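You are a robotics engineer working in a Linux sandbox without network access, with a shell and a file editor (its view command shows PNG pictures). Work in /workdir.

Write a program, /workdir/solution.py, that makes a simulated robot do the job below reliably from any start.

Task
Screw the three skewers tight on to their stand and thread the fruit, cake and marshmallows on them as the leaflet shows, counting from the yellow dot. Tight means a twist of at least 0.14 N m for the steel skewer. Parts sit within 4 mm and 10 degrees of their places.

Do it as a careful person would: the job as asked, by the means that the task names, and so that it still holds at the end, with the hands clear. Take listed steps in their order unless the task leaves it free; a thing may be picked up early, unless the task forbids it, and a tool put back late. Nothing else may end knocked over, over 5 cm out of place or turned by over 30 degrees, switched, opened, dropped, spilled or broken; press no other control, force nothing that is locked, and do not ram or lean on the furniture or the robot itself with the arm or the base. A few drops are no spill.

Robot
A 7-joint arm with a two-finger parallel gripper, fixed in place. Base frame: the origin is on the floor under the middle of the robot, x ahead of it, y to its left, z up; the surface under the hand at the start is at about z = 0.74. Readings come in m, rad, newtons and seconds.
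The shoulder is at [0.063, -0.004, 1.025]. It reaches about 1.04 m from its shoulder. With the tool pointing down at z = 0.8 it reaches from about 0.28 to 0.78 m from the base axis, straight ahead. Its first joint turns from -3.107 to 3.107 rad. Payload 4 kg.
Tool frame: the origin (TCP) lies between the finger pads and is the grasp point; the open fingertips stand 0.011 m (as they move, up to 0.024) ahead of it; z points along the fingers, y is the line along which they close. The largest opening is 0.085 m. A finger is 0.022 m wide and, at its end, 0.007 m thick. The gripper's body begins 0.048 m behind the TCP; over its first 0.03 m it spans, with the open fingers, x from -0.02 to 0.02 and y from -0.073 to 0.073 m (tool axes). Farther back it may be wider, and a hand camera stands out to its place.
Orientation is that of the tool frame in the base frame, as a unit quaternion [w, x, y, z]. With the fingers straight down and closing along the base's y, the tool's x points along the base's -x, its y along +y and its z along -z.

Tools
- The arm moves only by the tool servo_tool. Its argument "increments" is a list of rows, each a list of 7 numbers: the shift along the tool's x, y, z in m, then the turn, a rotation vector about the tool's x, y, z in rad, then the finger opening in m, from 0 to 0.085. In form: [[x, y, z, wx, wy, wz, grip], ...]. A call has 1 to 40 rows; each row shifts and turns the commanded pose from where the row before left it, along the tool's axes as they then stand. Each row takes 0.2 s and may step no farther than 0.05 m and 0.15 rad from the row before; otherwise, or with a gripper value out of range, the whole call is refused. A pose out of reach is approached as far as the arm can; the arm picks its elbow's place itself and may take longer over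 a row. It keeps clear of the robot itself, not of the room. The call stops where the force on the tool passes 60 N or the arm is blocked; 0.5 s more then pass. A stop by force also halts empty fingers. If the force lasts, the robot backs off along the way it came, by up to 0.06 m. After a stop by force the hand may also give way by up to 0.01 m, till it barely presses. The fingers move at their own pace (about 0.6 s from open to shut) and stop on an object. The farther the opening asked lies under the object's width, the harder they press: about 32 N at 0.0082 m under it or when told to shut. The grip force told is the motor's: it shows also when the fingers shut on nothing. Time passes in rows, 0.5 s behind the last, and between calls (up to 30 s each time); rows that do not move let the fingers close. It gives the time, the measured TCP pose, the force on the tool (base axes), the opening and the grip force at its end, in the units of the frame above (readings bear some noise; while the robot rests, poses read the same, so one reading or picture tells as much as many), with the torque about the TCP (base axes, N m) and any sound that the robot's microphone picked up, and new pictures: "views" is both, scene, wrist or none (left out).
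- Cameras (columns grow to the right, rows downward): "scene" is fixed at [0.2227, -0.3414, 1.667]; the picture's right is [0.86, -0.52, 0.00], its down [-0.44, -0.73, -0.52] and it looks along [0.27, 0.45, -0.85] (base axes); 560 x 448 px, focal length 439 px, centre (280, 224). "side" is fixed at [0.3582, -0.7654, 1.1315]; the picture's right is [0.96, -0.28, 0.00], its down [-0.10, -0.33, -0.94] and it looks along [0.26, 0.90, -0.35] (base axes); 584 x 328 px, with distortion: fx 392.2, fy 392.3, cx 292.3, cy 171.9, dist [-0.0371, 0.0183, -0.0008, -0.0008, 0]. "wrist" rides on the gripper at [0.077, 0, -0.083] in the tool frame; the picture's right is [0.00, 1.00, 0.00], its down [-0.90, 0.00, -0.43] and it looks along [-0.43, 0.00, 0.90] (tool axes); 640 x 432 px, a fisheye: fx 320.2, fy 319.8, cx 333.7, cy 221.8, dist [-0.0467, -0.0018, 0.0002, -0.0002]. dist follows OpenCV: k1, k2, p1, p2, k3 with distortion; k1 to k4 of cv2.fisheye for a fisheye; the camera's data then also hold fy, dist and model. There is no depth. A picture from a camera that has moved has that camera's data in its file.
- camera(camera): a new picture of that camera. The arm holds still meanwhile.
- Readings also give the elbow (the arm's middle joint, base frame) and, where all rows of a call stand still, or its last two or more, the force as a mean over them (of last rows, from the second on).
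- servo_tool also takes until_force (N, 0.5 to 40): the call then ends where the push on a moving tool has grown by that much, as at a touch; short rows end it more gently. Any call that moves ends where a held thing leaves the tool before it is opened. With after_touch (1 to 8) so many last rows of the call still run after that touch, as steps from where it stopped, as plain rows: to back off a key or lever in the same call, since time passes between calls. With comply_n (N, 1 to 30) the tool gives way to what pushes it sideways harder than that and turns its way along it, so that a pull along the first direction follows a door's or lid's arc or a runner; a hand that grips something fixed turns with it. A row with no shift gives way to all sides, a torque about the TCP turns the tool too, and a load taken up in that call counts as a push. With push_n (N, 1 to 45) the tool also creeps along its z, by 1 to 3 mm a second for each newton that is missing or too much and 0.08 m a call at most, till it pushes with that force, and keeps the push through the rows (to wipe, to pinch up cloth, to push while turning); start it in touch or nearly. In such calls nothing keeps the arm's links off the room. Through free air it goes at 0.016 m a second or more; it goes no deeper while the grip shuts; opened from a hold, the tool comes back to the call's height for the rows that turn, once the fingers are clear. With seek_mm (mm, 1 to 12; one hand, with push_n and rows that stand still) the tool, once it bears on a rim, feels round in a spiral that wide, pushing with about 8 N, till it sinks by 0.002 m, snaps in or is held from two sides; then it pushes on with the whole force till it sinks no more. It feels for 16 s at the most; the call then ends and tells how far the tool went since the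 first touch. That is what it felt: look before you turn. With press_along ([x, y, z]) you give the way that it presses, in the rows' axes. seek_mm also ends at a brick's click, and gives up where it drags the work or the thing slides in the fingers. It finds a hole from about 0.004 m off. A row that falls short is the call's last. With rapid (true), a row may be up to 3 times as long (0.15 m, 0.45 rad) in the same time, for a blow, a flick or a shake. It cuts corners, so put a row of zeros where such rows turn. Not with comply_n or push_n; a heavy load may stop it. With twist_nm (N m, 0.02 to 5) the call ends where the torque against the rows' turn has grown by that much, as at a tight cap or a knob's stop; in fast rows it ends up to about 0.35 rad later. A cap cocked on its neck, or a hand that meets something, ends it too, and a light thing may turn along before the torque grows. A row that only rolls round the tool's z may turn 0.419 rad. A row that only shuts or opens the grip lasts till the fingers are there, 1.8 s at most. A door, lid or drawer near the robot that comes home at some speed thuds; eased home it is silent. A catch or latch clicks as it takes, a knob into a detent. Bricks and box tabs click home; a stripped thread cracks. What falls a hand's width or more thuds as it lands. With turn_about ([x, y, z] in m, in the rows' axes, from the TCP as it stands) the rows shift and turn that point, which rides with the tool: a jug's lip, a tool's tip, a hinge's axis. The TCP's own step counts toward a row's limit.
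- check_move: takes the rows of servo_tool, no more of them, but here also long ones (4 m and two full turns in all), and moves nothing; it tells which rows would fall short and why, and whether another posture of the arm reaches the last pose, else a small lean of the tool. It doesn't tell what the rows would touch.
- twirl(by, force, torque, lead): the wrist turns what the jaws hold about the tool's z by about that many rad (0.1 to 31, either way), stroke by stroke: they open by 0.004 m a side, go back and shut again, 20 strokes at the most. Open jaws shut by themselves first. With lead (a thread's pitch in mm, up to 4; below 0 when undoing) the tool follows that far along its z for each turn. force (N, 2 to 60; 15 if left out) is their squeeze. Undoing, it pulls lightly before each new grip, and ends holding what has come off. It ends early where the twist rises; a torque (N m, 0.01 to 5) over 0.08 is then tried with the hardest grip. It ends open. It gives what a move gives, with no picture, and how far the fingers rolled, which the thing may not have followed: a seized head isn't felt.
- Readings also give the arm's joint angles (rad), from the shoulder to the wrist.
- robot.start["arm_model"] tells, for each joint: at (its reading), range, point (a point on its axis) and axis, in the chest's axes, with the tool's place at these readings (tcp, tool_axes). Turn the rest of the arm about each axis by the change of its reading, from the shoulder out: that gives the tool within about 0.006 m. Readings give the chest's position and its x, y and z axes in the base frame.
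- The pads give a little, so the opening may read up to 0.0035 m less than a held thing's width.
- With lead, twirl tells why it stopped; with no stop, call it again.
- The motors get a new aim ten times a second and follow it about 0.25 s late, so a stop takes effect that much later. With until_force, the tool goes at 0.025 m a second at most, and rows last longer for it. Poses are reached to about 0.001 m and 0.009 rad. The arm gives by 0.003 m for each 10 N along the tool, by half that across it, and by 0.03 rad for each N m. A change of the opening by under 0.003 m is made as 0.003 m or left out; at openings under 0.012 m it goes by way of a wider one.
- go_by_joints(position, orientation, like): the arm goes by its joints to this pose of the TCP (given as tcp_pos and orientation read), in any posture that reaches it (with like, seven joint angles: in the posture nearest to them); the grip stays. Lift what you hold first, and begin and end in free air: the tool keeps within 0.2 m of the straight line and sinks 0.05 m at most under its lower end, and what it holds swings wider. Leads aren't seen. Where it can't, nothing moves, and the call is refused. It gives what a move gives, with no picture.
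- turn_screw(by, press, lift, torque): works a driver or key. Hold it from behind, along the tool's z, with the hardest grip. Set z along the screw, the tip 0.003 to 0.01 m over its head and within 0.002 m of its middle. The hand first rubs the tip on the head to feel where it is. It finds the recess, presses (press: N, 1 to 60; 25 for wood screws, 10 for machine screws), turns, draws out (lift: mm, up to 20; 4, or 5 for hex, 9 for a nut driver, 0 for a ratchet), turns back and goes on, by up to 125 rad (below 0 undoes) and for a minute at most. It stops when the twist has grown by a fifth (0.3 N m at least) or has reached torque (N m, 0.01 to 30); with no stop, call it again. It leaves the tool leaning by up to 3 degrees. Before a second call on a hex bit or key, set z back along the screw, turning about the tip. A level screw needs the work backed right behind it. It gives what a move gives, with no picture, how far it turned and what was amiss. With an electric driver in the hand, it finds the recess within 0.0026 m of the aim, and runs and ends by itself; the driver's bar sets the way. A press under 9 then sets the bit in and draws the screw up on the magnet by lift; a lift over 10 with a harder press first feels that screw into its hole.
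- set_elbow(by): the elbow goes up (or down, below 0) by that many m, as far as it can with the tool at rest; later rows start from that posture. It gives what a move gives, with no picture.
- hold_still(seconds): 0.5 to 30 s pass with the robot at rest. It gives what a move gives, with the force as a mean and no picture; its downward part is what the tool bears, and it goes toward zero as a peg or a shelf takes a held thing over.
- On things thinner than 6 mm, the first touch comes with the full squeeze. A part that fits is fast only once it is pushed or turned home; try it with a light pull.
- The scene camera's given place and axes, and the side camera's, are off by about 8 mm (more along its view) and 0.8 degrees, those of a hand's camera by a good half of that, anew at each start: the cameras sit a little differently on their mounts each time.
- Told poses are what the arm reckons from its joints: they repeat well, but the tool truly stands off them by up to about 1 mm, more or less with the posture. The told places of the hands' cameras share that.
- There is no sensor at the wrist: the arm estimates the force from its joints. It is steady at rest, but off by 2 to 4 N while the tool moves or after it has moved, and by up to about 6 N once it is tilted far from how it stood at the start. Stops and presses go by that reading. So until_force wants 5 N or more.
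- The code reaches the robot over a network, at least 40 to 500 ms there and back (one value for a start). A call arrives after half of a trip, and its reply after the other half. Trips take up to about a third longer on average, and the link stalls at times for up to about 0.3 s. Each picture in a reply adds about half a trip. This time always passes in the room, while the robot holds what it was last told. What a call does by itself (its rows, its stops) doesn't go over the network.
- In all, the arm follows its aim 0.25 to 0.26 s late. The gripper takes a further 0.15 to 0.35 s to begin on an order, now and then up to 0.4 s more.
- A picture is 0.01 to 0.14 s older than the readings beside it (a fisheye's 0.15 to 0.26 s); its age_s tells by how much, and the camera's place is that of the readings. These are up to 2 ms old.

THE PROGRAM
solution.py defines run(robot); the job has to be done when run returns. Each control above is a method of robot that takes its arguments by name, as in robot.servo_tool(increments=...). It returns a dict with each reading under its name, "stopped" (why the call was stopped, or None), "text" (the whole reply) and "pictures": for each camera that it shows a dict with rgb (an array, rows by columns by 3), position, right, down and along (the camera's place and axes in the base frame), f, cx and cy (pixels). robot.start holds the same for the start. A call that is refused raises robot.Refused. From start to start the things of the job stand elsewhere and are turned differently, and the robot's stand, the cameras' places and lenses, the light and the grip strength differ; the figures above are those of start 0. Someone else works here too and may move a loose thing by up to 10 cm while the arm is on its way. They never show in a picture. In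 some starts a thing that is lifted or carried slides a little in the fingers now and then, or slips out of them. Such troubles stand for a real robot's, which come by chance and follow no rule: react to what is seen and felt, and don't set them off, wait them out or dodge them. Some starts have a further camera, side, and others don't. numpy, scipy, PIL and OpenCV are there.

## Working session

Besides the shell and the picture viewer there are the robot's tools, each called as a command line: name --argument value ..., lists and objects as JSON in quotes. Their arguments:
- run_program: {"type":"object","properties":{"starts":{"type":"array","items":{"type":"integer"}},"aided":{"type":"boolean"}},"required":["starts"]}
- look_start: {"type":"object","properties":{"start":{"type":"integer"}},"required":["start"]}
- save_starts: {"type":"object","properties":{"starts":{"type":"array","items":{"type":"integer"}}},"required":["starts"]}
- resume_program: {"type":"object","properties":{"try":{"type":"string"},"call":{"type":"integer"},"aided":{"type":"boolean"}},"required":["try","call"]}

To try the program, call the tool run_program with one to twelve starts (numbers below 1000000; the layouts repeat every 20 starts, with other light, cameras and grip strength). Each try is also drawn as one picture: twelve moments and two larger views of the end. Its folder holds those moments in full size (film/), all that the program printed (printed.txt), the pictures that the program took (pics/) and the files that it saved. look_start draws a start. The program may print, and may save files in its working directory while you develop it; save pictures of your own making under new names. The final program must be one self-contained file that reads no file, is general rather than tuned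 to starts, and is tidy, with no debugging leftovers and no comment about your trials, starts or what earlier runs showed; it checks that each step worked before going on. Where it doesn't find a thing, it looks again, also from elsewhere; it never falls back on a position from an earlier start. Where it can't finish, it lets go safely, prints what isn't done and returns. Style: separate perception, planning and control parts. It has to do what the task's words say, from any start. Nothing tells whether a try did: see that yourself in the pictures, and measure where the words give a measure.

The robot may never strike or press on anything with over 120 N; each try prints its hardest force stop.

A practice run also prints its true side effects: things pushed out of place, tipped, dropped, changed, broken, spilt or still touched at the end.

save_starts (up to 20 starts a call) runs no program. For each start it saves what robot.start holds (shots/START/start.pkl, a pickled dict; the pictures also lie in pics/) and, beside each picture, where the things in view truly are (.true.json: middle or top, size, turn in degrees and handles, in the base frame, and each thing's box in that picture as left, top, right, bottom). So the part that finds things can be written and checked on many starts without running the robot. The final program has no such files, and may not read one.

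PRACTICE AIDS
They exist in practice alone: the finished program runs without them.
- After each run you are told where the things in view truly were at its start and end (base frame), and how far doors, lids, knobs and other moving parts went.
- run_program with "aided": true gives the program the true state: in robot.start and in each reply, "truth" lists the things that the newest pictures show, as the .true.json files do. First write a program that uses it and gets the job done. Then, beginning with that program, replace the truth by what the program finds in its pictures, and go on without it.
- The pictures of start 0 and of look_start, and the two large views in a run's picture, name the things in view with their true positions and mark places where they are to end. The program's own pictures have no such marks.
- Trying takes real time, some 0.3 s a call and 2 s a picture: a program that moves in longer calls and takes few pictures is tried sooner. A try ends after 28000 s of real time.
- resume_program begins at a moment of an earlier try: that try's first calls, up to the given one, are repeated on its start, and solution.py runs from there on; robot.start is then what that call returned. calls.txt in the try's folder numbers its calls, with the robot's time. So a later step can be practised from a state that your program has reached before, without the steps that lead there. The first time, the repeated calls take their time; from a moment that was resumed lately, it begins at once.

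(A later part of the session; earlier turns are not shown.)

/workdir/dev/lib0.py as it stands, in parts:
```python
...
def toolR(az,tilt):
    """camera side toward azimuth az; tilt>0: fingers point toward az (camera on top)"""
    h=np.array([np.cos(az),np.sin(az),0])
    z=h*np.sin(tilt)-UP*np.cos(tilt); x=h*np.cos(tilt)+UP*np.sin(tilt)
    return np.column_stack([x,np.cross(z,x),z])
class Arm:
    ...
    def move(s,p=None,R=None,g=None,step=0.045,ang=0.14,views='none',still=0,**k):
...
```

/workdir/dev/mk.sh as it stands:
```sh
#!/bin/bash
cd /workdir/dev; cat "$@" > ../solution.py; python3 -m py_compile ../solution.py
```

run_program --starts '[0]' --aided true

```text
start 0: the program ran to its end; ended at 39 s after 24 calls; force stops 0; side effects: none; picture: runs/002_start0/film.png
truly, at the start (base frame, m): cake cube middle [0.469, 0.501, 0.753], turned -101.0 degrees; cored strawberry middle [0.461, 0.331, 0.754], turned 178.0 degrees; marshmallow middle [0.762, 0.425, 0.753], turned -11.0 degrees; pineapple chunk middle [0.722, -0.044, 0.75], turned -49.0 degrees; melon round middle [0.617, -0.008, 0.755], turned 3.0 degrees; pineapple chunk middle [0.475, 0.015, 0.75], turned 82.0 degrees; cake cube middle [0.498, 0.257, 0.753], turned 128.0 degrees; melon round middle [0.468, 0.084, 0.751], turned -33.0 degrees; marshmallow middle [0.617, 0.308, 0.753], turned 176.0 degrees; cored strawberry middle [0.518, 0.564, 0.754], turned 80.0 degrees; melon round middle [0.491, -0.125, 0.751], turned 60.0 degrees; marshmallow middle [0.463, 0.397, 0.753], turned 141.0 degrees; cake cube middle [0.527, 0.428, 0.765], turned -4.0 degrees; cored strawberry middle [0.698, 0.253, 0.754], turned -166.0 degrees; pineapple chunk middle [0.549,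 0.002, 0.755], turned 180.0 degrees; steel skewer middle [0.762, 0.072, 0.749], turned -8.0 degrees
truly, at the end (base frame, m): cake cube middle [0.469, 0.501, 0.753], turned -101.0 degrees; marshmallow middle [0.762, 0.425, 0.753], turned -11.0 degrees; pineapple chunk middle [0.722, -0.044, 0.75], turned -49.0 degrees; melon round middle [0.617, -0.008, 0.755], turned 3.0 degrees; pineapple chunk middle [0.475, 0.015, 0.75], turned 82.0 degrees; cake cube middle [0.498, 0.257, 0.753], turned 128.0 degrees; melon round middle [0.468, 0.084, 0.751], turned -33.0 degrees; marshmallow middle [0.617, 0.308, 0.753], turned 176.0 degrees; cored strawberry middle [0.518, 0.564, 0.754], turned 80.0 degrees; melon round middle [0.491, -0.125, 0.751], turned 60.0 degrees; cake cube middle [0.527, 0.428, 0.765], turned -4.0 degrees; cored strawberry middle [0.698, 0.253, 0.754], turned -166.0 degrees; pineapple chunk middle [0.549, 0.002, 0.755], turned 180.0 degrees; steel skewer middle [0.762, 0.072, 0.749], turned -8.0 degrees; steel skewer middle [0.785, -0.195, 0.749], turned 1.0 degrees; steel skewer middle [0.545, -0.266, 0.755], turned 36.0 degrees
ipper_force: 0.1
joint angles: [0.937, 0.55, 0.827, 1.89, -0.663, 0.41, 0.26]
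elbow: [0.1981, 0.1758, 1.3811]
joints allow a turn about the tool's z of: [3.84, -4.363]
chest position: [0.0001, -0.0002, 1.0247]
chest axes: [[1.0, 0.0, 0.0], [0.0, 1.0, 0.0], [0.0, 0.0, 1.0]]
t: 18.0
tcp_pos: [0.5899, 0.1402, 0.8001]
orientation: [0.0, 0.939, 0.001, 0.343]
force: [0.6, 0.5, 0.9]
wrist_torque: [-0.01, 0.35, 0.19]
grip_width: 0.0852
gripper_force: 0.0
joint angles: [0.438, 0.723, 0.058, 2.162, -0.527, -0.452, 0.15]
elbow: [0.314, 0.1131, 1.3401]
joints allow a turn about the tool's z of: [4.887, -5.76]
chest position: [0.0001, -0.0002, 1.0247]
chest axes: [[1.0, 0.0, 0.0], [0.0, 1.0, 0.0], [0.0, 0.0, 1.0]]
t: 20.9
tcp_pos: [0.7499, 0.049, 0.7983]
orientation: [0.0, 0.94, 0.001, 0.34]
force: [1.0, 0.2, 1.5]
wrist_torque: [0.14, 0.52, -0.06]
grip_width: 0.0852
gripper_force: 0.1
joint angles: [0.124, 0.864, 0.044, 1.693, -0.311, -0.112, 0.216]
elbow: [0.378, 0.0339, 1.2979]
joints allow a turn about the tool's z of: [5.76, -5.934]
chest position: [0.0001, -0.0002, 1.0247]
chest axes: [[1.0, 0.0, 0.0], [0.0, 1.0, 0.0], [0.0, 0.0, 1.0]]
t: 27.2
tcp_pos: [0.4596, 0.3599, 0.8014]
orientation: [-0.001, 0.941, -0.003, 0.34]
force: [0.9, -0.4, 0.1]
wrist_torque: [0.28, 0.32, -0.04]
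grip_width: 0.0852
gripper_force: 0.1
joint angles: [1.639, 0.949, 0.894, 2.004, -0.756, 0.099, -0.401]
elbow: [0.044, 0.345, 1.2661]
joints allow a turn about the tool's z of: [3.142, -5.411]
chest position: [0.0001, -0.0002, 1.0247]
chest axes: [[1.0, 0.0, 0.0], [0.0, 1.0, 0.0], [0.0, 0.0, 1.0]]
t: 33.6
tcp_pos: [0.448, -0.4002, 0.9512]
orientation: [-0.002, 1.0, 0.0, 0.0]
force: [-0.2, 1.5, -0.4]
wrist_torque: [-0.37, 0.07, 0.27]
grip_width: 0.0852
gripper_force: 0.1
joint angles: [-0.372, 0.771, 0.881, 1.241, -0.581, 1.386, 1.21]
elbow: [0.334, -0.1152, 1.3232]
joints allow a turn about the tool's z of: [4.538, -2.793]
chest position: [0.0001, -0.0002, 1.0247]
chest axes: [[1.0, 0.0, 0.0], [0.0, 1.0, 0.0], [0.0, 0.0, 1.0]]
t: 38.1
tcp_pos: [0.4505, -0.3994, 0.9506]
orientation: [0.0, 0.708, 0.706, -0.001]
force: [0.0, 0.6, -0.7]
mean force: [0.01, 0.56, -0.59]
wrist_torque: [0.03, 0.02, 0.03]
grip_width: 0.0305
gripper_force: 0.0
joint angles: [-0.534, 0.691, 0.508, 1.234, -0.326, 1.295, 2.597]
elbow: [0.2901, -0.1431, 1.347]
joints allow a turn about the tool's z of: [6.109, -1.222]
chest position: [0.0001, -0.0002, 1.0247]
chest axes: [[1.0, 0.0, 0.0], [0.0, 1.0, 0.0], [0.0, 0.0, 1.0]]
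```

```bash
cd /workdir/runs/002_start0 && ls . pics film; head -c 900 printed.txt; echo; cat calls.txt | head -8 | cut -c1-200
```

```text
.:
calls.txt
film
film.png
log.pkl
pics
printed.txt
solution.py

film:
00_0s.png
01_6s.png
02_6s.png
03_8s.png
04_15s.png
05_21s.png
06_21s.png
07_27s.png
08_34s.png
09_39s.png
10_39s.png
11_39s.png

pics:
000_scene.json
000_scene.png
000_side.json
000_side.png
000_wrist.json
000_wrist.png
003_wrist.json
003_wrist.png
004_side.json
004_side.png
005_scene.json
005_scene.png
007_wrist.json
007_wrist.png
009_wrist.json
009_wrist.png
012_wrist.json
012_wrist.png
014_wrist.json
014_wrist.png
015_side.json
015_side.png
018_wrist.json
018_wrist.png
022_wrist.json
022_wrist.png
026_side.json
026_side.png
028_side.json
028_side.png
029_wrist.json
029_wrist.png
/workdir/runs/002_start0 ['.link', 'solution.py', 'printed.txt', 'pics'] 3.13.15 (main, Aug  5 2026, 12:25:43) [GCC 15.3.0]
['Refused', '_answer', '_n', 'start']
[{'name': 'cake cube', 'centre': [0.469, 0.501, 0.753], 'size': [0.028, 0.028, 0.026], 'yaw': -101.0, 'tilt': 0, 'foot_top_z': [0.74, 0.766]}, {'name': 'cored strawberry', 'centre': [0.461, 0.331, 0.754], 'size': [0.031, 0.031, 0.028], 'yaw': 178.0, 'tilt': 0, 'foot_top_z': [0.74, 0.768]}, {'name': 'marshmallow', 'centre': [0.762, 0.425, 0.753], 'size': [0.029, 0.029, 0.026], 'yaw': -11.0, 'tilt': 0, 'foot_top_z': [0.74, 0.766]}, {'name': 'pineapple chunk', 'centre': [0.722, -0.044, 0.75], 'size': [0.031, 0.031, 0.02], 'yaw': -49.0, 'tilt': 0, 'foot_top_z': [0.74, 0.76]}, {'name': 'melon round', 'centre': [0.617, -0.008, 0.755], 'size': [0.032, 0.032, 0.022], 'yaw': 3.0, 'tilt': 90, 'foot_top_z': [0.734, 0.776]}, {'name': 'pinea
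1 6.5 s go_by_joints
2 7.0 s camera
3 7.6 s camera
4 8.2 s camera
5 10.1 s servo_tool
6 10.5 s camera
7 12.0 s servo_tool
8 12.5 s camera
```

```bash
cd /workdir && cat > dev/mont.py <<'EOF'
import sys,cv2,numpy as np
# mont.py out cols scale files...
out,cols,sc=sys.argv[1],int(sys.argv[2]),float(sys.argv[3])
ims=[]
for f in sys.argv[4:]:
    crop=None
    if ':' in f:
        f,c=f.split(':');crop=list(map(int,c.split(',')))
    im=cv2.imread(f)
    if crop: im=im[crop[1]:crop[3],crop[0]:crop[2]]
    im=cv2.resize(im,None,fx=sc,fy=sc,interpolation=cv2.INTER_CUBIC if sc>1 else cv2.INTER_AREA)
    cv2.putText(im,f.split('/')[-1][:-4],(3,14),0,0.5,(0,255,255),1)
    ims.append(im)
H=max(i.shape[0] for i in ims);W=max(i.shape[1] for i in ims)
rows=(len(ims)+cols-1)//cols
M=np.zeros((H*rows,W*cols,3),np.uint8)
for k,i in enumerate(ims):
    r,c=divmod(k,cols);M[r*H:r*H+i.shape[0],c*W:c*W+i.shape[1]]=i
cv2.imwrite('/workdir/v/'+out+'.png',M)
EOF
P=runs/002_start0/pics; python3 dev/mont.py a 2 1.3 $P/007_wrist.png $P/009_wrist.png $P/012_wrist.png $P/014_wrist.png;  python3 dev/mont.py b 2 1.3 $P/018_wrist.png $P/022_wrist.png $P/026_side.png $P/028_side.png
```

```text
(no output)
```

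View /workdir/v/a.png

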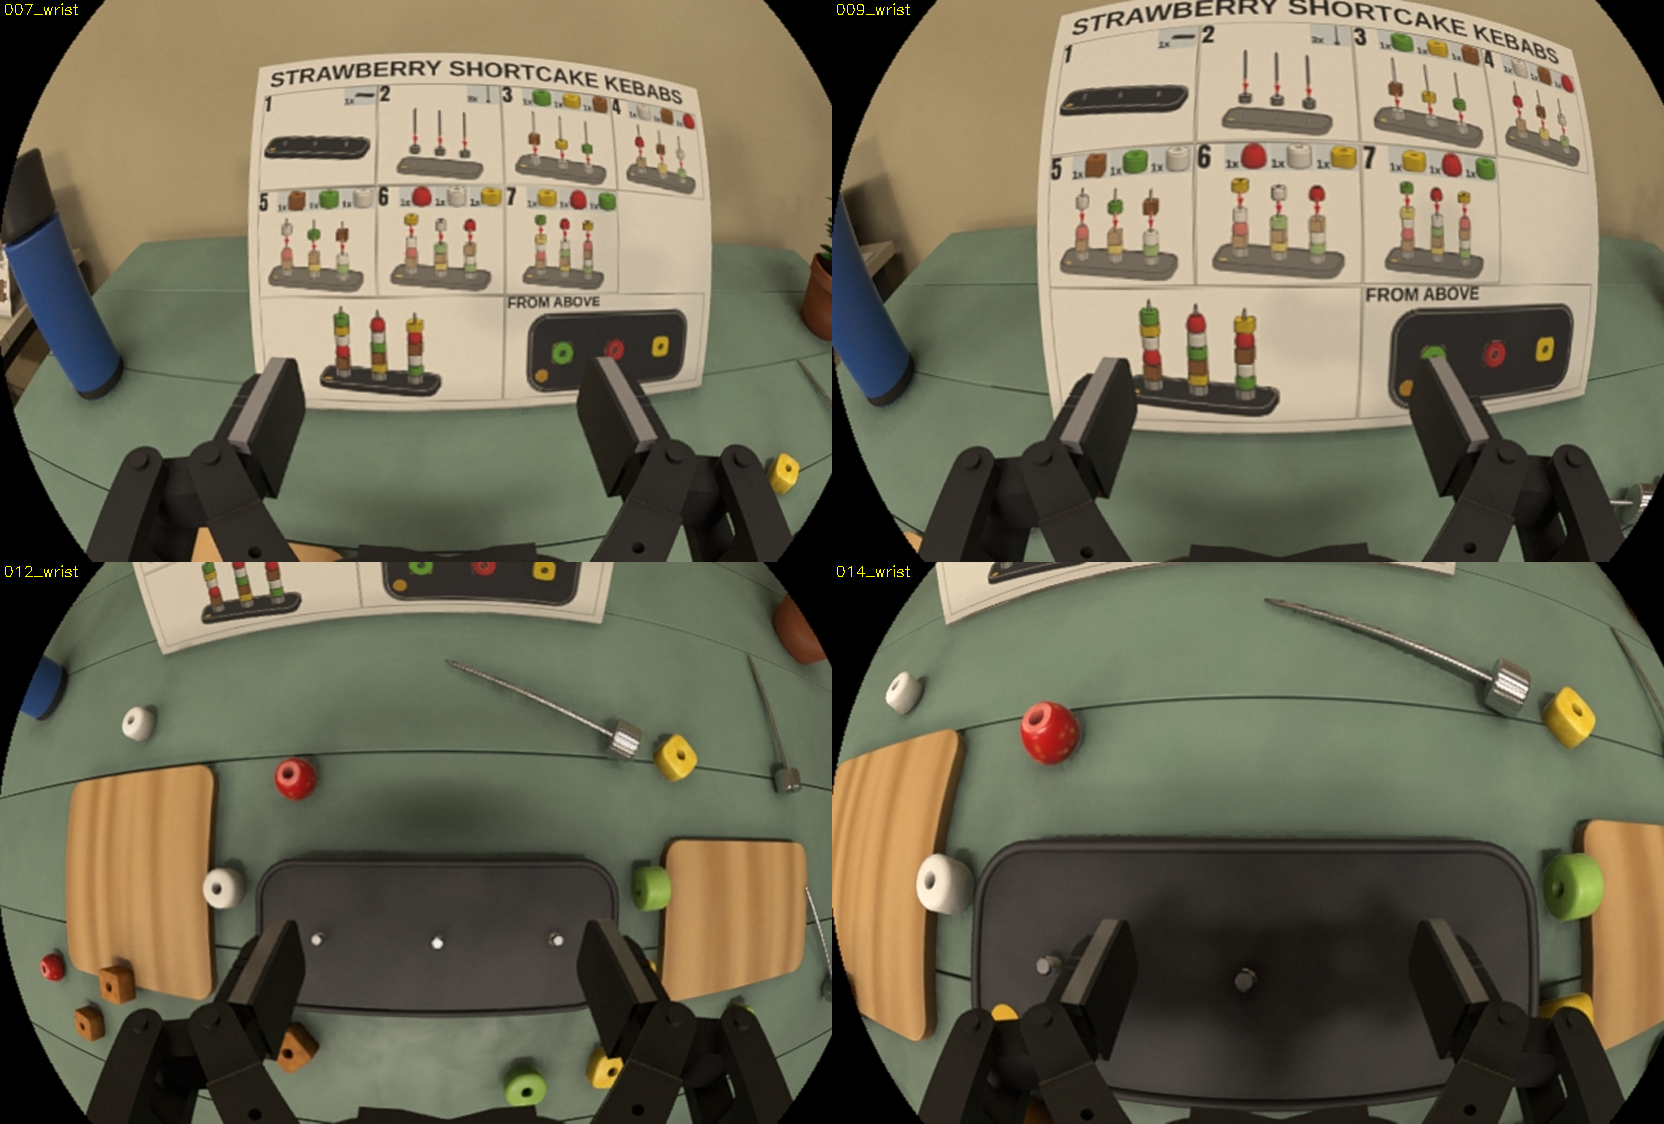

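View /workdir/v/b.png

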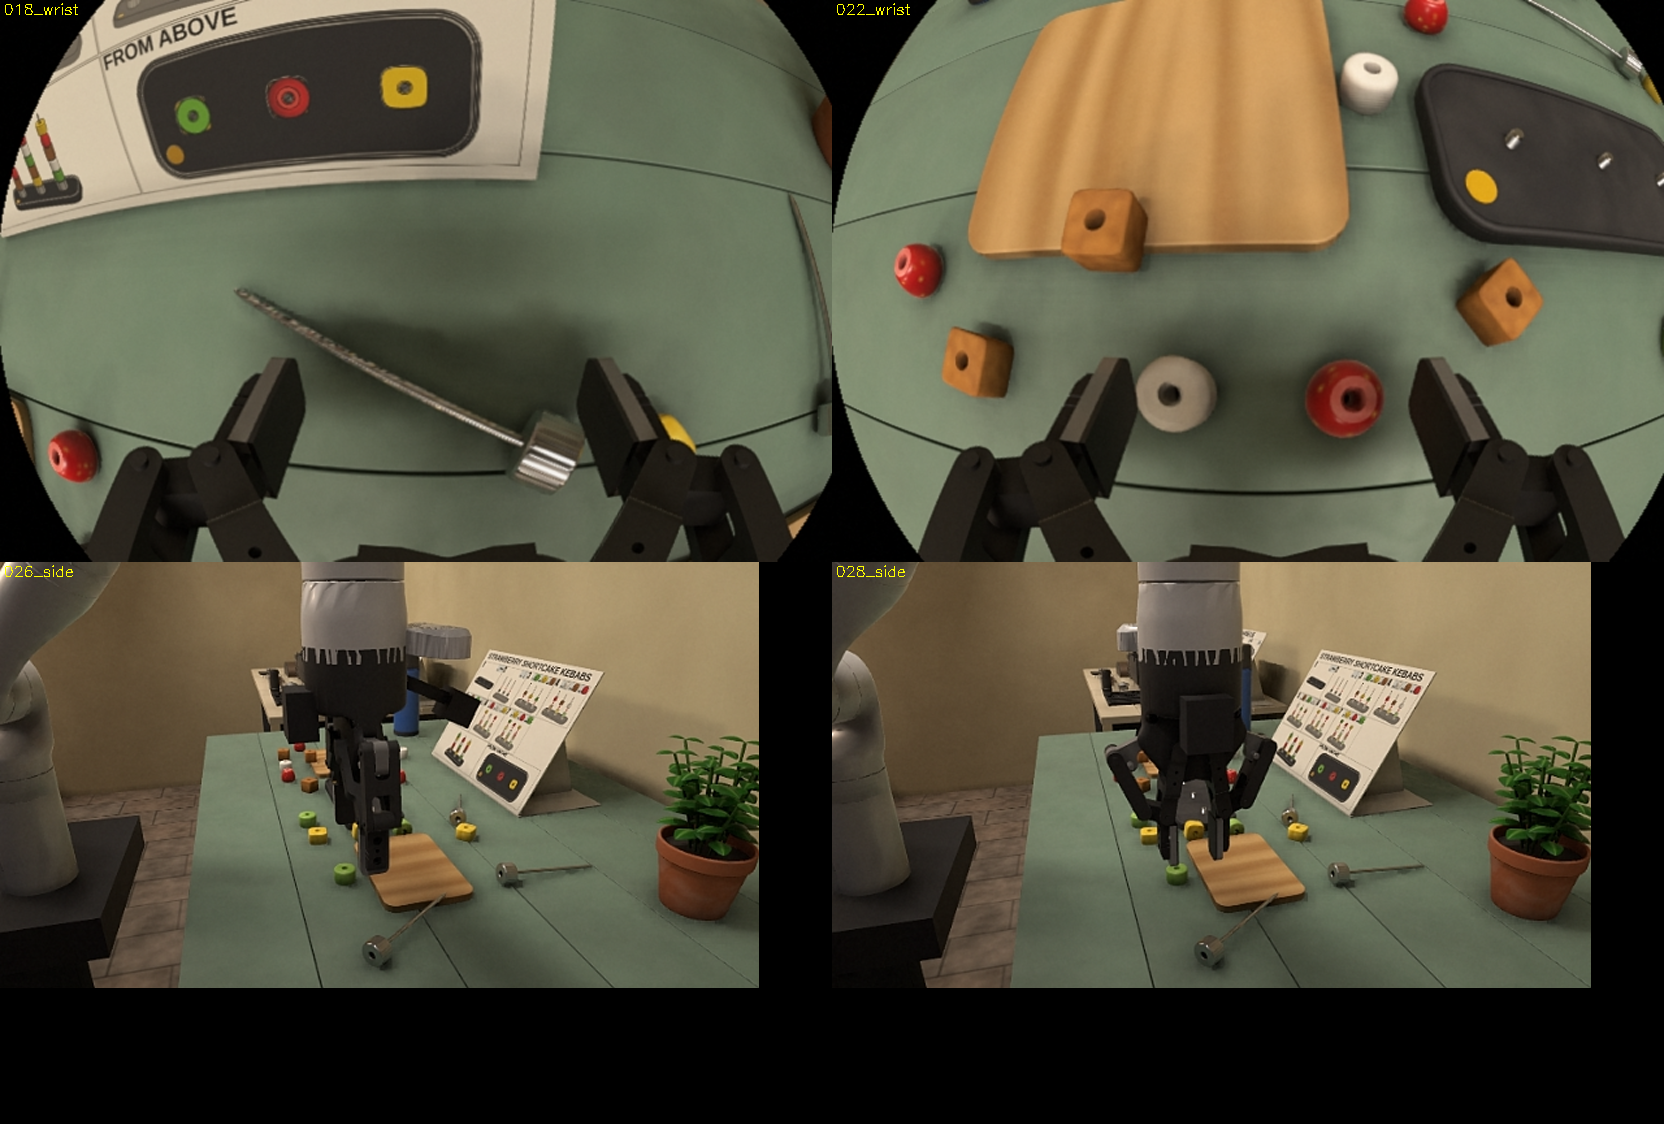

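```bash
cd /workdir && cat > dev/leaf.py <<'EOF'
import pickle,cv2,numpy as np
from lib0 import *
s=pickle.load(open('/workdir/runs/002_start0/log.pkl','rb'))
ref=None
sift=cv2.SIFT_create(contrastThreshold=0.01)
def und(P,f=500,W=1100,H=800):
    K=np.array([[P['f'],0,P['cx']],[0,P['fy'],P['cy']],[0,0,1]])
    Kn=np.array([[f,0,W/2],[0,f,H/2],[0,0,1]])
    m=cv2.fisheye.initUndistortRectifyMap(K,np.array(P['dist']),np.eye(3),Kn,(W,H),cv2.CV_32F)
    return cv2.remap(P['rgb'][:,:,::-1],*m,cv2.INTER_CUBIC)
out=[]
for i in range(20):
    st=pickle.load(open(f'/workdir/shots/{i}/start.pkl','rb'))
    best=None
    for c in ('scene',):
        im=st['pictures'][c]['rgb']
        hsv=cv2.cvtColor(cv2.GaussianBlur(im,(0,0),0.7),cv2.COLOR_RGB2HSV)
        g=im.min(2).astype(float)
        for th in (150,140,130,120,110):
            m=cv2.morphologyEx((g>th).astype(np.uint8),cv2.MORPH_CLOSE,np.ones((3,3)))
            cs,_=cv2.findContours(m,cv2.RETR_EXTERNAL,cv2.CHAIN_APPROX_SIMPLE)
            for k in cs:
                a=cv2.contourArea(k)
                if a<7000: continue
                h=cv2.convexHull(k); q=cv2.approxPolyN(h,4).reshape(4,2).astype(np.float32)
                mk=np.zeros_like(m);cv2.fillConvexPoly(mk,h,1)
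                sc=a/cv2.contourArea(q)+ 3*min(0.1,(hsv[...,1][mk>0]>120).mean())
                if best is None or sc>best[0]:best=(sc,q,im)
    sc,q,im=best
    c=q.mean(0);o=np.argsort(np.arctan2(q[:,1]-c[1],q[:,0]-c[0]));q=q[o]
    k=np.argmin(q[:,1]) 
    if st['pictures']['scene']['position'][1]>0:k-=1
    q=np.roll(q,-k,0)
    Hm=cv2.getPerspectiveTransform(q,np.float32([[0,0],[380,0],[380,270],[0,270]]))
    out.append(cv2.warpPerspective(im[:,:,::-1],Hm,(380,270),flags=cv2.INTER_CUBIC))
cv2.imwrite('/workdir/v/a.png',np.vstack([np.hstack(out[k:k+5]) for k in range(0,20,5)]))
EOF
cd dev; python3 leaf.py; P=../runs/002_start0/pics; python3 mont.py b 2 3.5 $P/026_side.png:190,0,400,260 $P/028_side.png:190,0,400,260; cat $P/026_side.json
```

```text
{"position": [0.3582, -0.7654, 1.1315], "right": [0.9613, -0.2754, 0.0], "down": [-0.0952, -0.3323, -0.9384], "along": [0.2584, 0.9021, -0.3457], "f": 392.2, "cx": 292.3, "cy": 171.9, "fy": 392.3, "dist": [-0.0371, 0.0183, -0.0008, -0.0008, 0], "model": "radial", "age_s": 0.05}
```

View /workdir/v/a.png

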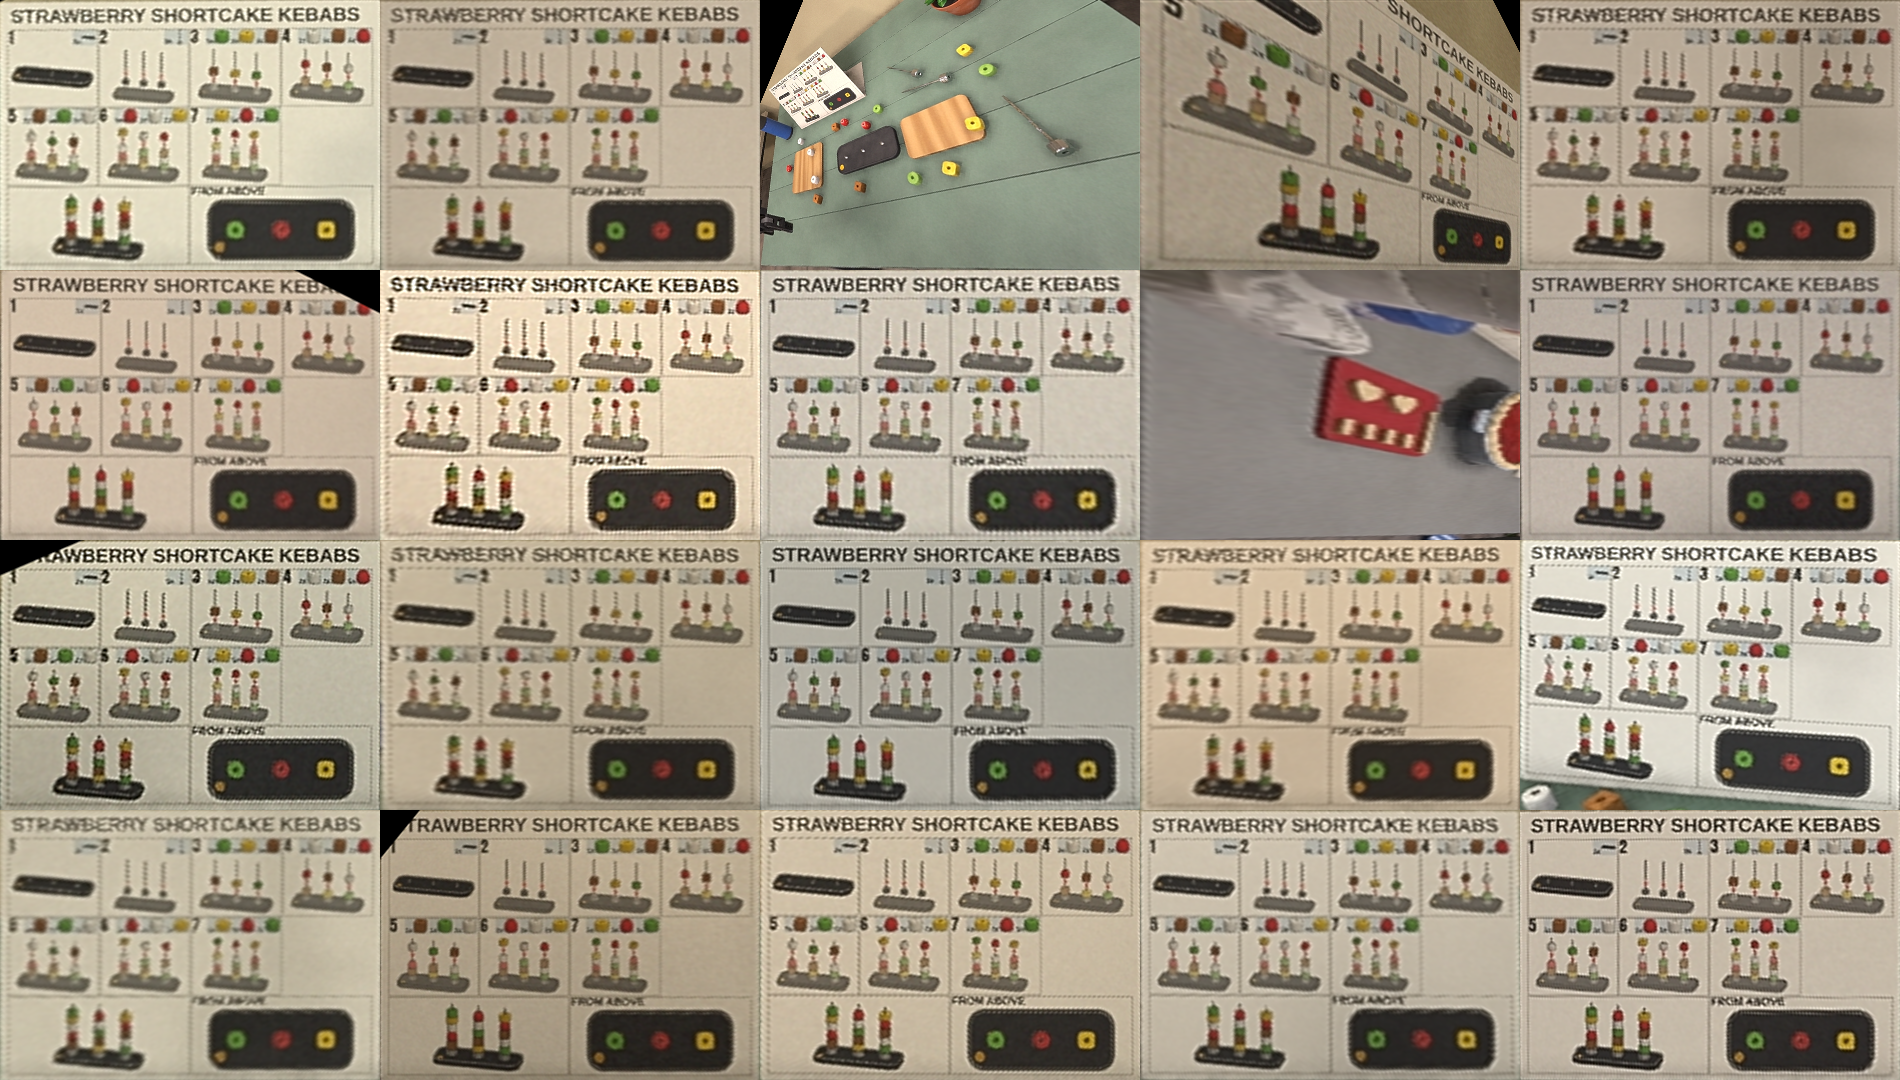

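View /workdir/v/b.png

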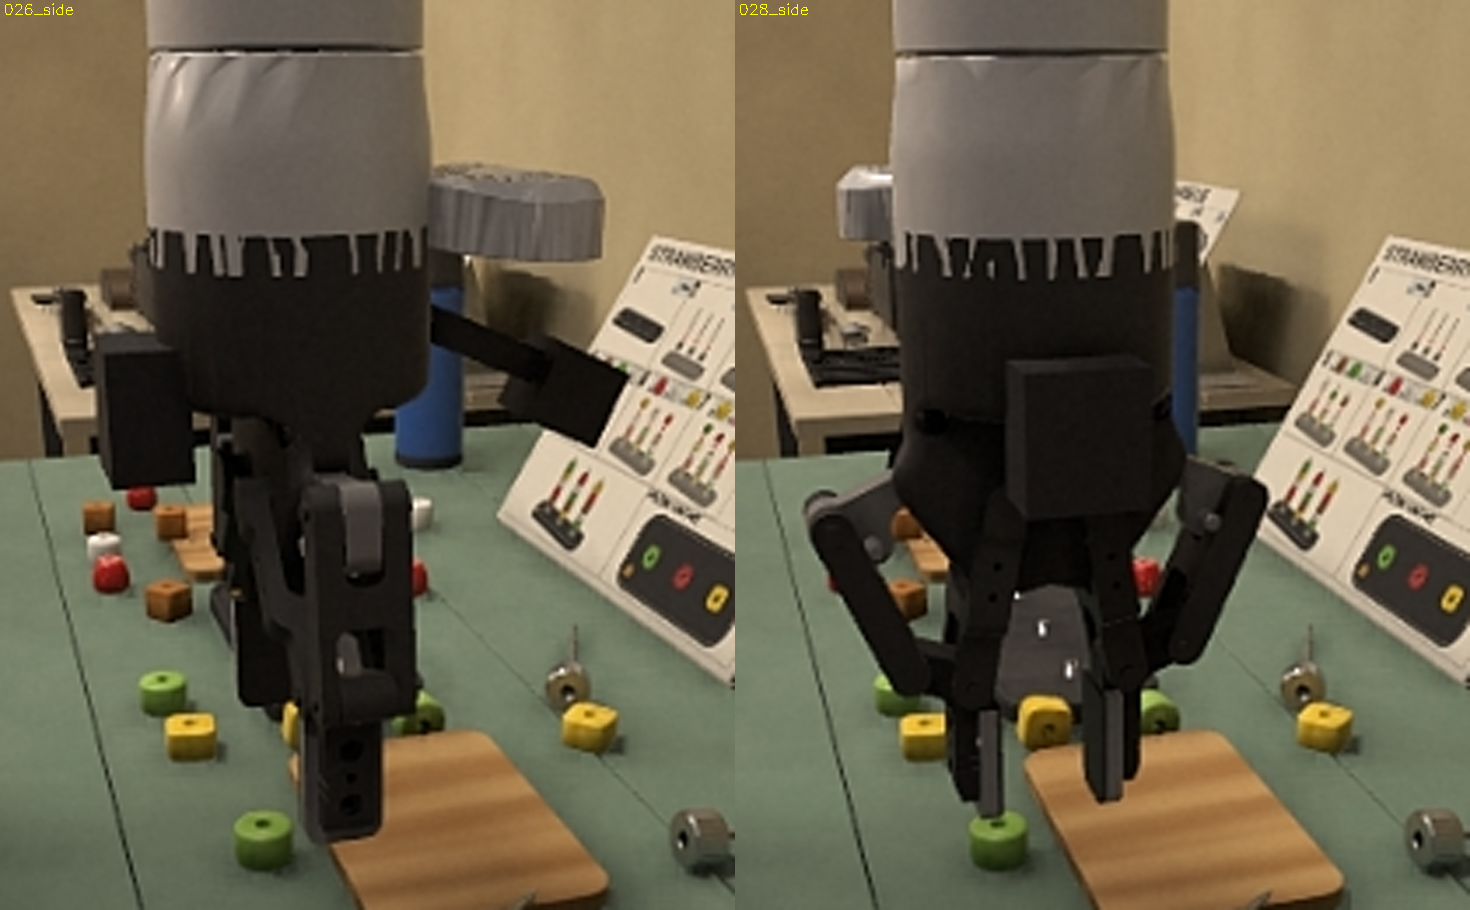

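```bash
cd /workdir/dev && cat >> lib0.py <<'EOF'
class Cam:
    def __init__(s,P):
        s.rgb=P['rgb']; s.pos=np.array(P['position'],float)
        M=np.column_stack([P['right'],P['down'],P['along']]); u,_,vt=np.linalg.svd(M); s.R=u@vt
        s.f=np.array([P['f'],P.get('fy',P['f'])]); s.c=np.array([P['cx'],P['cy']]); s.model=P.get('model'); s.k=np.array(P.get('dist',[0]*5),float)
    def proj(s,X):
        X=np.asarray(X,float); q=(X-s.pos)@s.R
        if s.model=='fisheye':
            r=np.hypot(q[...,0],q[...,1])+1e-12; t=np.arctan2(r,q[...,2]); t2=t*t
            d=t*(1+t2*(s.k[0]+t2*(s.k[1]+t2*(s.k[2]+t2*s.k[3])))); xy=q[...,:2]*(d/r)[...,None]
        else:
            xy=q[...,:2]/q[...,2:]; r2=(xy**2).sum(-1,keepdims=True); xy=xy*(1+s.k[0]*r2+s.k[1]*r2*r2)
        return xy*s.f+s.c
    def ray(s,uv):
        xy=(np.asarray(uv,float)-s.c)/s.f; d=np.linalg.norm(xy,axis=-1)+1e-12
        if s.model=='fisheye':
            t=d.copy()
            for i in range(8): t2=t*t; t=d/(1+t2*(s.k[0]+t2*(s.k[1]+t2*(s.k[2]+t2*s.k[3]))))
            v=np.concatenate([xy*(np.sin(t)/d)[...,None],np.cos(t)[...,None]],-1)
        else:
            r=d.copy()
            for i in range(8): r=d/(1+s.k[0]*r*r+s.k[1]*r**4)
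            v=np.concatenate([xy*(r/d)[...,None],np.ones_like(d)[...,None]],-1); v/=np.linalg.norm(v,axis=-1,keepdims=True)
        return v@s.R.T
    def onz(s,uv,z):
        v=s.ray(uv); return s.pos+v*((z-s.pos[2])/v[...,2])[...,None]
EOF
cat > t1.py <<'EOF'
from lib0 import *
L=pickle.load(open('/workdir/runs/002_start0/log.pkl','rb'))
S=[l for l in L if l['cam']=='side'][-2:]
out=[]
for l,ax in zip(S,(0,1)):
    C=Cam(l['pic']); a,z=np.meshgrid(np.arange(-0.11,0.11,0.00025),np.arange(-0.2,0.04,0.00025))
    X=l['p']+a[...,None]*l['R'][:,ax]+z[...,None]*l['R'][:,2]
    uv=C.proj(X).astype(np.float32); im=cv2.remap(C.rgb[:,:,::-1],uv[...,0],uv[...,1],cv2.INTER_CUBIC)
    im=(255*(im/255.)**0.6).astype(np.uint8)
    for v in range(-100,101,20):
        x=int((v/1000+0.11)/0.00025); cv2.line(im,(x,0),(x,2000),(255,255,0),1); cv2.putText(im,str(v),(x,12),0,0.45,(0,0,255),1)
    for v in range(-180,41,20):
        y=int((v/1000+0.2)/0.00025); cv2.line(im,(0,y),(2000,y),(255,255,0),1); cv2.putText(im,str(v),(0,y),0,0.45,(0,0,255),1)
    out.append(im)
cv2.imwrite('/workdir/v/a.png',np.hstack(out))
EOF
python3 t1.py
```

```text
(no output)
```

View /workdir/v/a.png

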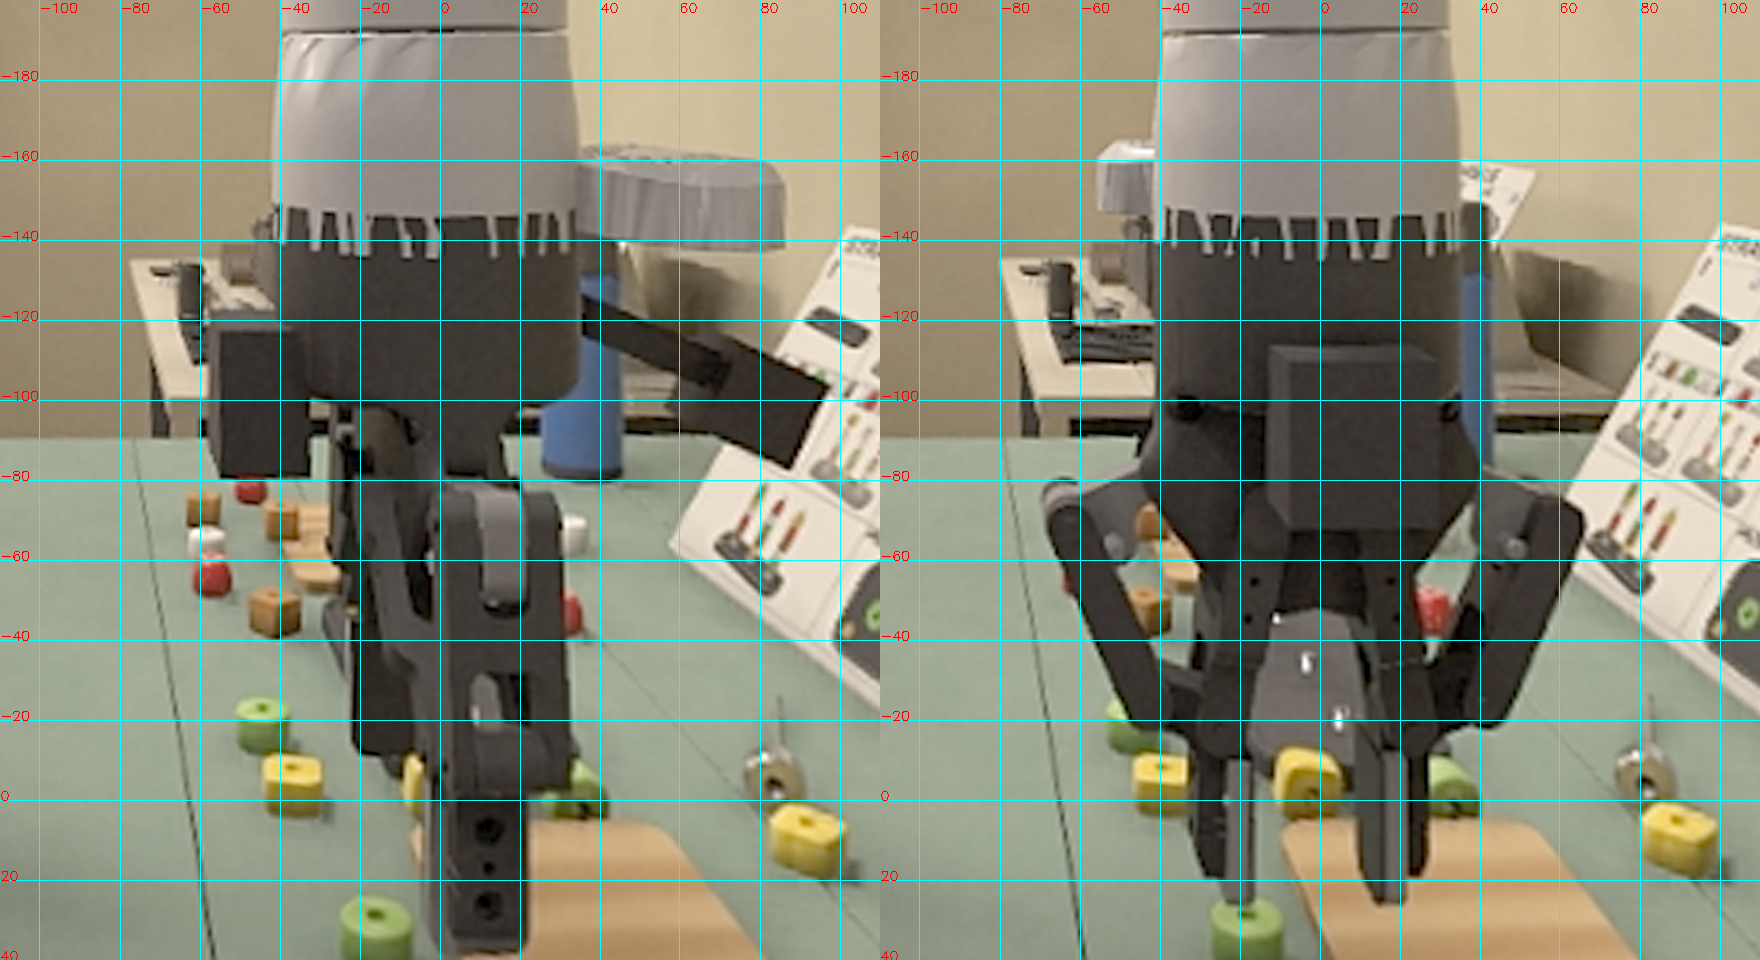

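```bash
cd /workdir/dev && cat > e2.py <<'EOF'
def near(T,p): return min(T,key=lambda t:np.linalg.norm(np.array(t['centre'])[:2]-p[:2]))
def run(robot):
    A=Arm(robot); T=robot.start['truth']
    jobs=[((0.498,0.257),28,[0.5,0,-0.5,-1]),((0.469,0.501),28,[-1.5,-2]),((0.527,0.428),28,[-3,-4,-6,-28]),((0.463,0.397),29,[0.5,0,-.5,-1,-2,-3,-5,-29]),((0.461,0.331),31,[0.5,0,-.5,-1,-2,-3,-5,-31]),((0.468,0.084),32,[0.5,0,-.5,-1,-2,-3,-5,-32]),((0.475,0.015),31,[0.5,0,-.5,-1,-2,-3,-5,-31])]
    for xy,w,ds in jobs:
        t=near(T,np.array(xy)); c=np.array(t['centre']); 
        az=np.pi+(np.radians(t['yaw'])+np.pi/4)%(np.pi/2)-np.pi/4 if t['name'][:3] in('cak','pin') else np.pi*0.5+0.01
        if t['name'][:3]=='mel': az=np.pi
        R=toolR(az,0); z=t['foot_top_z'][0]+0.026
        A.move([c[0],c[1],0.83],R,g=0.045); A.move([c[0],c[1],z],R,step=0.02)
        for d in ds:
            r=A.move([c[0],c[1],z],R,g=(w+d)/1000,still=4)
            s=f"{t['name']} d={d} w={r['grip_width']} F={r['gripper_force']}"
            r=A.move([c[0],c[1],z+0.006],R,still=1,views='wrist')
            s+=f" lifted: w={r['grip_width']} F={r['gripper_force']} {near(r['truth'],c)['centre']} {r['stopped']}"
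            print(s)
            A.move([c[0],c[1],z],R)
            A.move([c[0],c[1],z],R,g=(w+8)/1000,still=2)
        A.move([c[0],c[1],0.83],R)
EOF
./mk.sh lib0.py e2.py
```

```text
(no output)
```

run_program --starts '[0]' --aided true

```text
start 0: the program ran to its end; ended at 298 s after 189 calls; force stops 0; side effects: kebab berry0 broken; kebab melon1 broken; kebab mallow2 broken; kebab cake2 broken; picture: runs/003_start0/film.png
truly, at the start (base frame, m): cake cube middle [0.469, 0.501, 0.753], turned -101.0 degrees; cored strawberry middle [0.461, 0.331, 0.754], turned 178.0 degrees; marshmallow middle [0.762, 0.425, 0.753], turned -11.0 degrees; pineapple chunk middle [0.722, -0.044, 0.75], turned -49.0 degrees; melon round middle [0.617, -0.008, 0.755], turned 3.0 degrees; pineapple chunk middle [0.475, 0.015, 0.75], turned 82.0 degrees; cake cube middle [0.498, 0.257, 0.753], turned 128.0 degrees; melon round middle [0.468, 0.084, 0.751], turned -33.0 degrees; marshmallow middle [0.617, 0.308, 0.753], turned 176.0 degrees; cored strawberry middle [0.518, 0.564, 0.754], turned 80.0 degrees; melon round middle [0.491, -0.125, 0.751], turned 60.0 degrees; marshmallow middle [0.463, 0.397, 0.753], turned 141.0 degrees; cake cube middle [0.527, 0.428, 0.765], turned -4.0 degrees; cored strawberry middle [0.698, 0.253, 0.754], turned -166.0 degrees; pineapple chunk middle [0.549, 0.002, 0.755], turned 180.0 degrees; steel skewer middle [0.762, 0.072, 0.749], turned -8.0 degrees
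truly, at the end (base frame, m): cake cube middle [0.471, 0.501, 0.753], turned -101.0 degrees; cored strawberry middle [0.461, 0.328, 0.754], turned 173.0 degrees; marshmallow middle [0.762, 0.425, 0.753], turned -11.0 degrees; pineapple chunk middle [0.722, -0.044, 0.75], turned -49.0 degrees; melon round middle [0.617, -0.008, 0.755], turned 3.0 degrees; pineapple chunk middle [0.476, 0.015, 0.75], turned 84.0 degrees; cake cube middle [0.498, 0.258, 0.753], turned 128.0 degrees; melon round middle [0.468, 0.084, 0.751], turned -23.0 degrees; marshmallow middle [0.617, 0.308, 0.753], turned 176.0 degrees; cored strawberry middle [0.518, 0.564, 0.754], turned 80.0 degrees; melon round middle [0.491, -0.125, 0.751], turned 60.0 degrees; marshmallow middle [0.379, 0.413, 0.753], turned 155.0 degrees; cake cube middle [0.526, 0.428, 0.765], turned -2.0 degrees; cored strawberry middle [0.698, 0.253, 0.754], turned -166.0 degrees; pineapple chunk middle [0.549, 0.002, 0.755], turned 180.0 degrees; steel skewer middle [0.762, 0.072, 0.749], turned -8.0 degrees
-29 w=0.0149 F=32.1 lifted: w=0.0137 F=32.0 [0.463, 0.396, 0.758] None
cored strawberry d=0.5 w=0.0317 F=0.1 lifted: w=0.0317 F=0.1 [0.461, 0.331, 0.754] None
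cored strawberry d=0 w=0.0307 F=0.8 lifted: w=0.0307 F=0.5 [0.46, 0.331, 0.76] None
cored strawberry d=-0.5 w=0.0307 F=0.2 lifted: w=0.0307 F=0.2 [0.461, 0.331, 0.76] None
cored strawberry d=-1 w=0.0305 F=1.4 lifted: w=0.0305 F=1.4 [0.461, 0.331, 0.759] None
stopped stopped in row 5: the held thing left the tool; the commanded pose is now the measured one
cored strawberry d=-2 w=0.0269 F=22.3 lifted: w=0.0288 F=1.0 [0.461, 0.329, 0.759] None
cored strawberry d=-3 w=0.0288 F=1.5 lifted: w=0.0288 F=1.9 [0.46, 0.329, 0.76] None
cored strawberry d=-5 w=0.0281 F=4.3 lifted: w=0.0281 F=3.9 [0.46, 0.329, 0.761] None
cored strawberry d=-31 w=0.0228 F=32.0 lifted: w=0.0223 F=31.6 [0.461, 0.328, 0.758] None
melon round d=0.5 w=0.0319 F=0.0 lifted: w=0.0319 F=0.0 [0.468, 0.084, 0.751] None
melon round d=0 w=0.0319 F=0.0 lifted: w=0.0319 F=0.1 [0.468, 0.084, 0.751] None
melon round d=-0.5 w=0.0312 F=0.0 lifted: w=0.0312 F=0.2 [0.468, 0.084, 0.751] None
melon round d=-1 w=0.0312 F=0.1 lifted: w=0.0312 F=0.1 [0.468, 0.084, 0.751] None
melon round d=-2 w=0.0305 F=1.2 lifted: w=0.0305 F=1.4 [0.468, 0.084, 0.756] None
stopped stopped in row 5: the held thing left the tool; the commanded pose is now the measured one
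melon round d=-3 w=0.0367 F=2.7 lifted: w=0.0293 F=0.3 [0.468, 0.084, 0.751] None
melon round d=-5 w=0.0283 F=2.8 lifted: w=0.0283 F=2.7 [0.468, 0.084, 0.757] None
melon round d=-32 w=0.0223 F=32.1 lifted: w=0.0221 F=31.7 [0.468, 0.084, 0.756] None
pineapple chunk d=0.5 w=0.0312 F=0.1 lifted: w=0.0312 F=0.2 [0.475, 0.015, 0.75] None
pineapple chunk d=0 w=0.0312 F=0.0 lifted: w=0.0312 F=0.0 [0.475, 0.015, 0.75] None
pineapple chunk d=-0.5 w=0.0307 F=1.6 lifted: w=0.0307 F=1.2 [0.474, 0.015, 0.757] None
pineapple chunk d=-1 w=0.0307 F=2.4 lifted: w=0.0307 F=1.9 [0.476, 0.015, 0.756] None
stopped stopped in row 1: the held thing left the tool; the commanded pose is now the measured one
pineapple chunk d=-2 w=0.0293 F=0.1 lifted: w=0.0305 F=3.5 [0.476, 0.015, 0.755] stopped in row 1: the held thing left the tool; the commanded pose is now the measured one
pineapple chunk d=-3 w=0.0305 F=5.7 lifted: w=0.0305 F=5.7 [0.476, 0.015, 0.756] None
pineapple chunk d=-5 w=0.03 F=10.8 lifted: w=0.03 F=10.3 [0.477, 0.014, 0.756] None
pineapple chunk d=-31 w=0.0288 F=32.1 lifted: w=0.0288 F=32.3 [0.475, 0.015, 0.757] None
```

```bash
cd /workdir/runs/003_start0; head -20 printed.txt
```

```text
cake cube d=0.5 w=0.0283 F=0.1 lifted: w=0.0283 F=0.1 [0.499, 0.256, 0.753] None
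cake cube d=0 w=0.0283 F=0.0 lifted: w=0.0283 F=0.1 [0.498, 0.257, 0.753] None
cake cube d=-0.5 w=0.0281 F=1.9 lifted: w=0.0281 F=1.6 [0.498, 0.256, 0.759] None
cake cube d=-1 w=0.0276 F=2.1 lifted: w=0.0276 F=1.6 [0.498, 0.257, 0.76] None
cake cube d=-1.5 w=0.0271 F=1.9 lifted: w=0.0271 F=1.7 [0.47, 0.5, 0.758] None
cake cube d=-2 w=0.0264 F=2.0 lifted: w=0.0264 F=1.9 [0.471, 0.5, 0.758] None
stopped stopped in row 5: the held thing left the tool; the commanded pose is now the measured one
cake cube d=-3 w=0.0252 F=0.1 lifted: w=0.0257 F=0.1 [0.527, 0.428, 0.765] None
cake cube d=-4 w=0.0247 F=1.5 lifted: w=0.0247 F=0.8 [0.528, 0.428, 0.771] None
cake cube d=-6 w=0.0228 F=2.9 lifted: w=0.0228 F=3.2 [0.526, 0.428, 0.769] None
cake cube d=-28 w=0.0125 F=31.2 lifted: w=0.0103 F=31.5 [0.524, 0.428, 0.771] None
marshmallow d=0.5 w=0.0295 F=0.0 lifted: w=0.0295 F=0.0 [0.463, 0.397, 0.753] None
marshmallow d=0 w=0.0288 F=0.5 lifted: w=0.0288 F=0.5 [0.463, 0.397, 0.759] None
marshmallow d=-0.5 w=0.0288 F=0.0 lifted: w=0.0288 F=0.1 [0.463, 0.397, 0.753] None
marshmallow d=-1 w=0.0281 F=1.0 lifted: w=0.0281 F=1.1 [0.463, 0.397, 0.76] None
marshmallow d=-2 w=0.0276 F=1.4 lifted: w=0.0276 F=1.5 [0.463, 0.398, 0.759] None
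stopped stopped in row 5: the held thing left the tool; the commanded pose is now the measured one
marshmallow d=-3 w=0.0269 F=0.1 lifted: w=0.0269 F=0.9 [0.463, 0.396, 0.759] None
marshmallow d=-5 w=0.0252 F=3.0 lifted: w=0.0247 F=2.7 [0.462, 0.395, 0.757] None
marshmallow d=-29 w=0.0149 F=32.1 lifted: w=0.0137 F=32.0 [0.463, 0.396, 0.758] None
```

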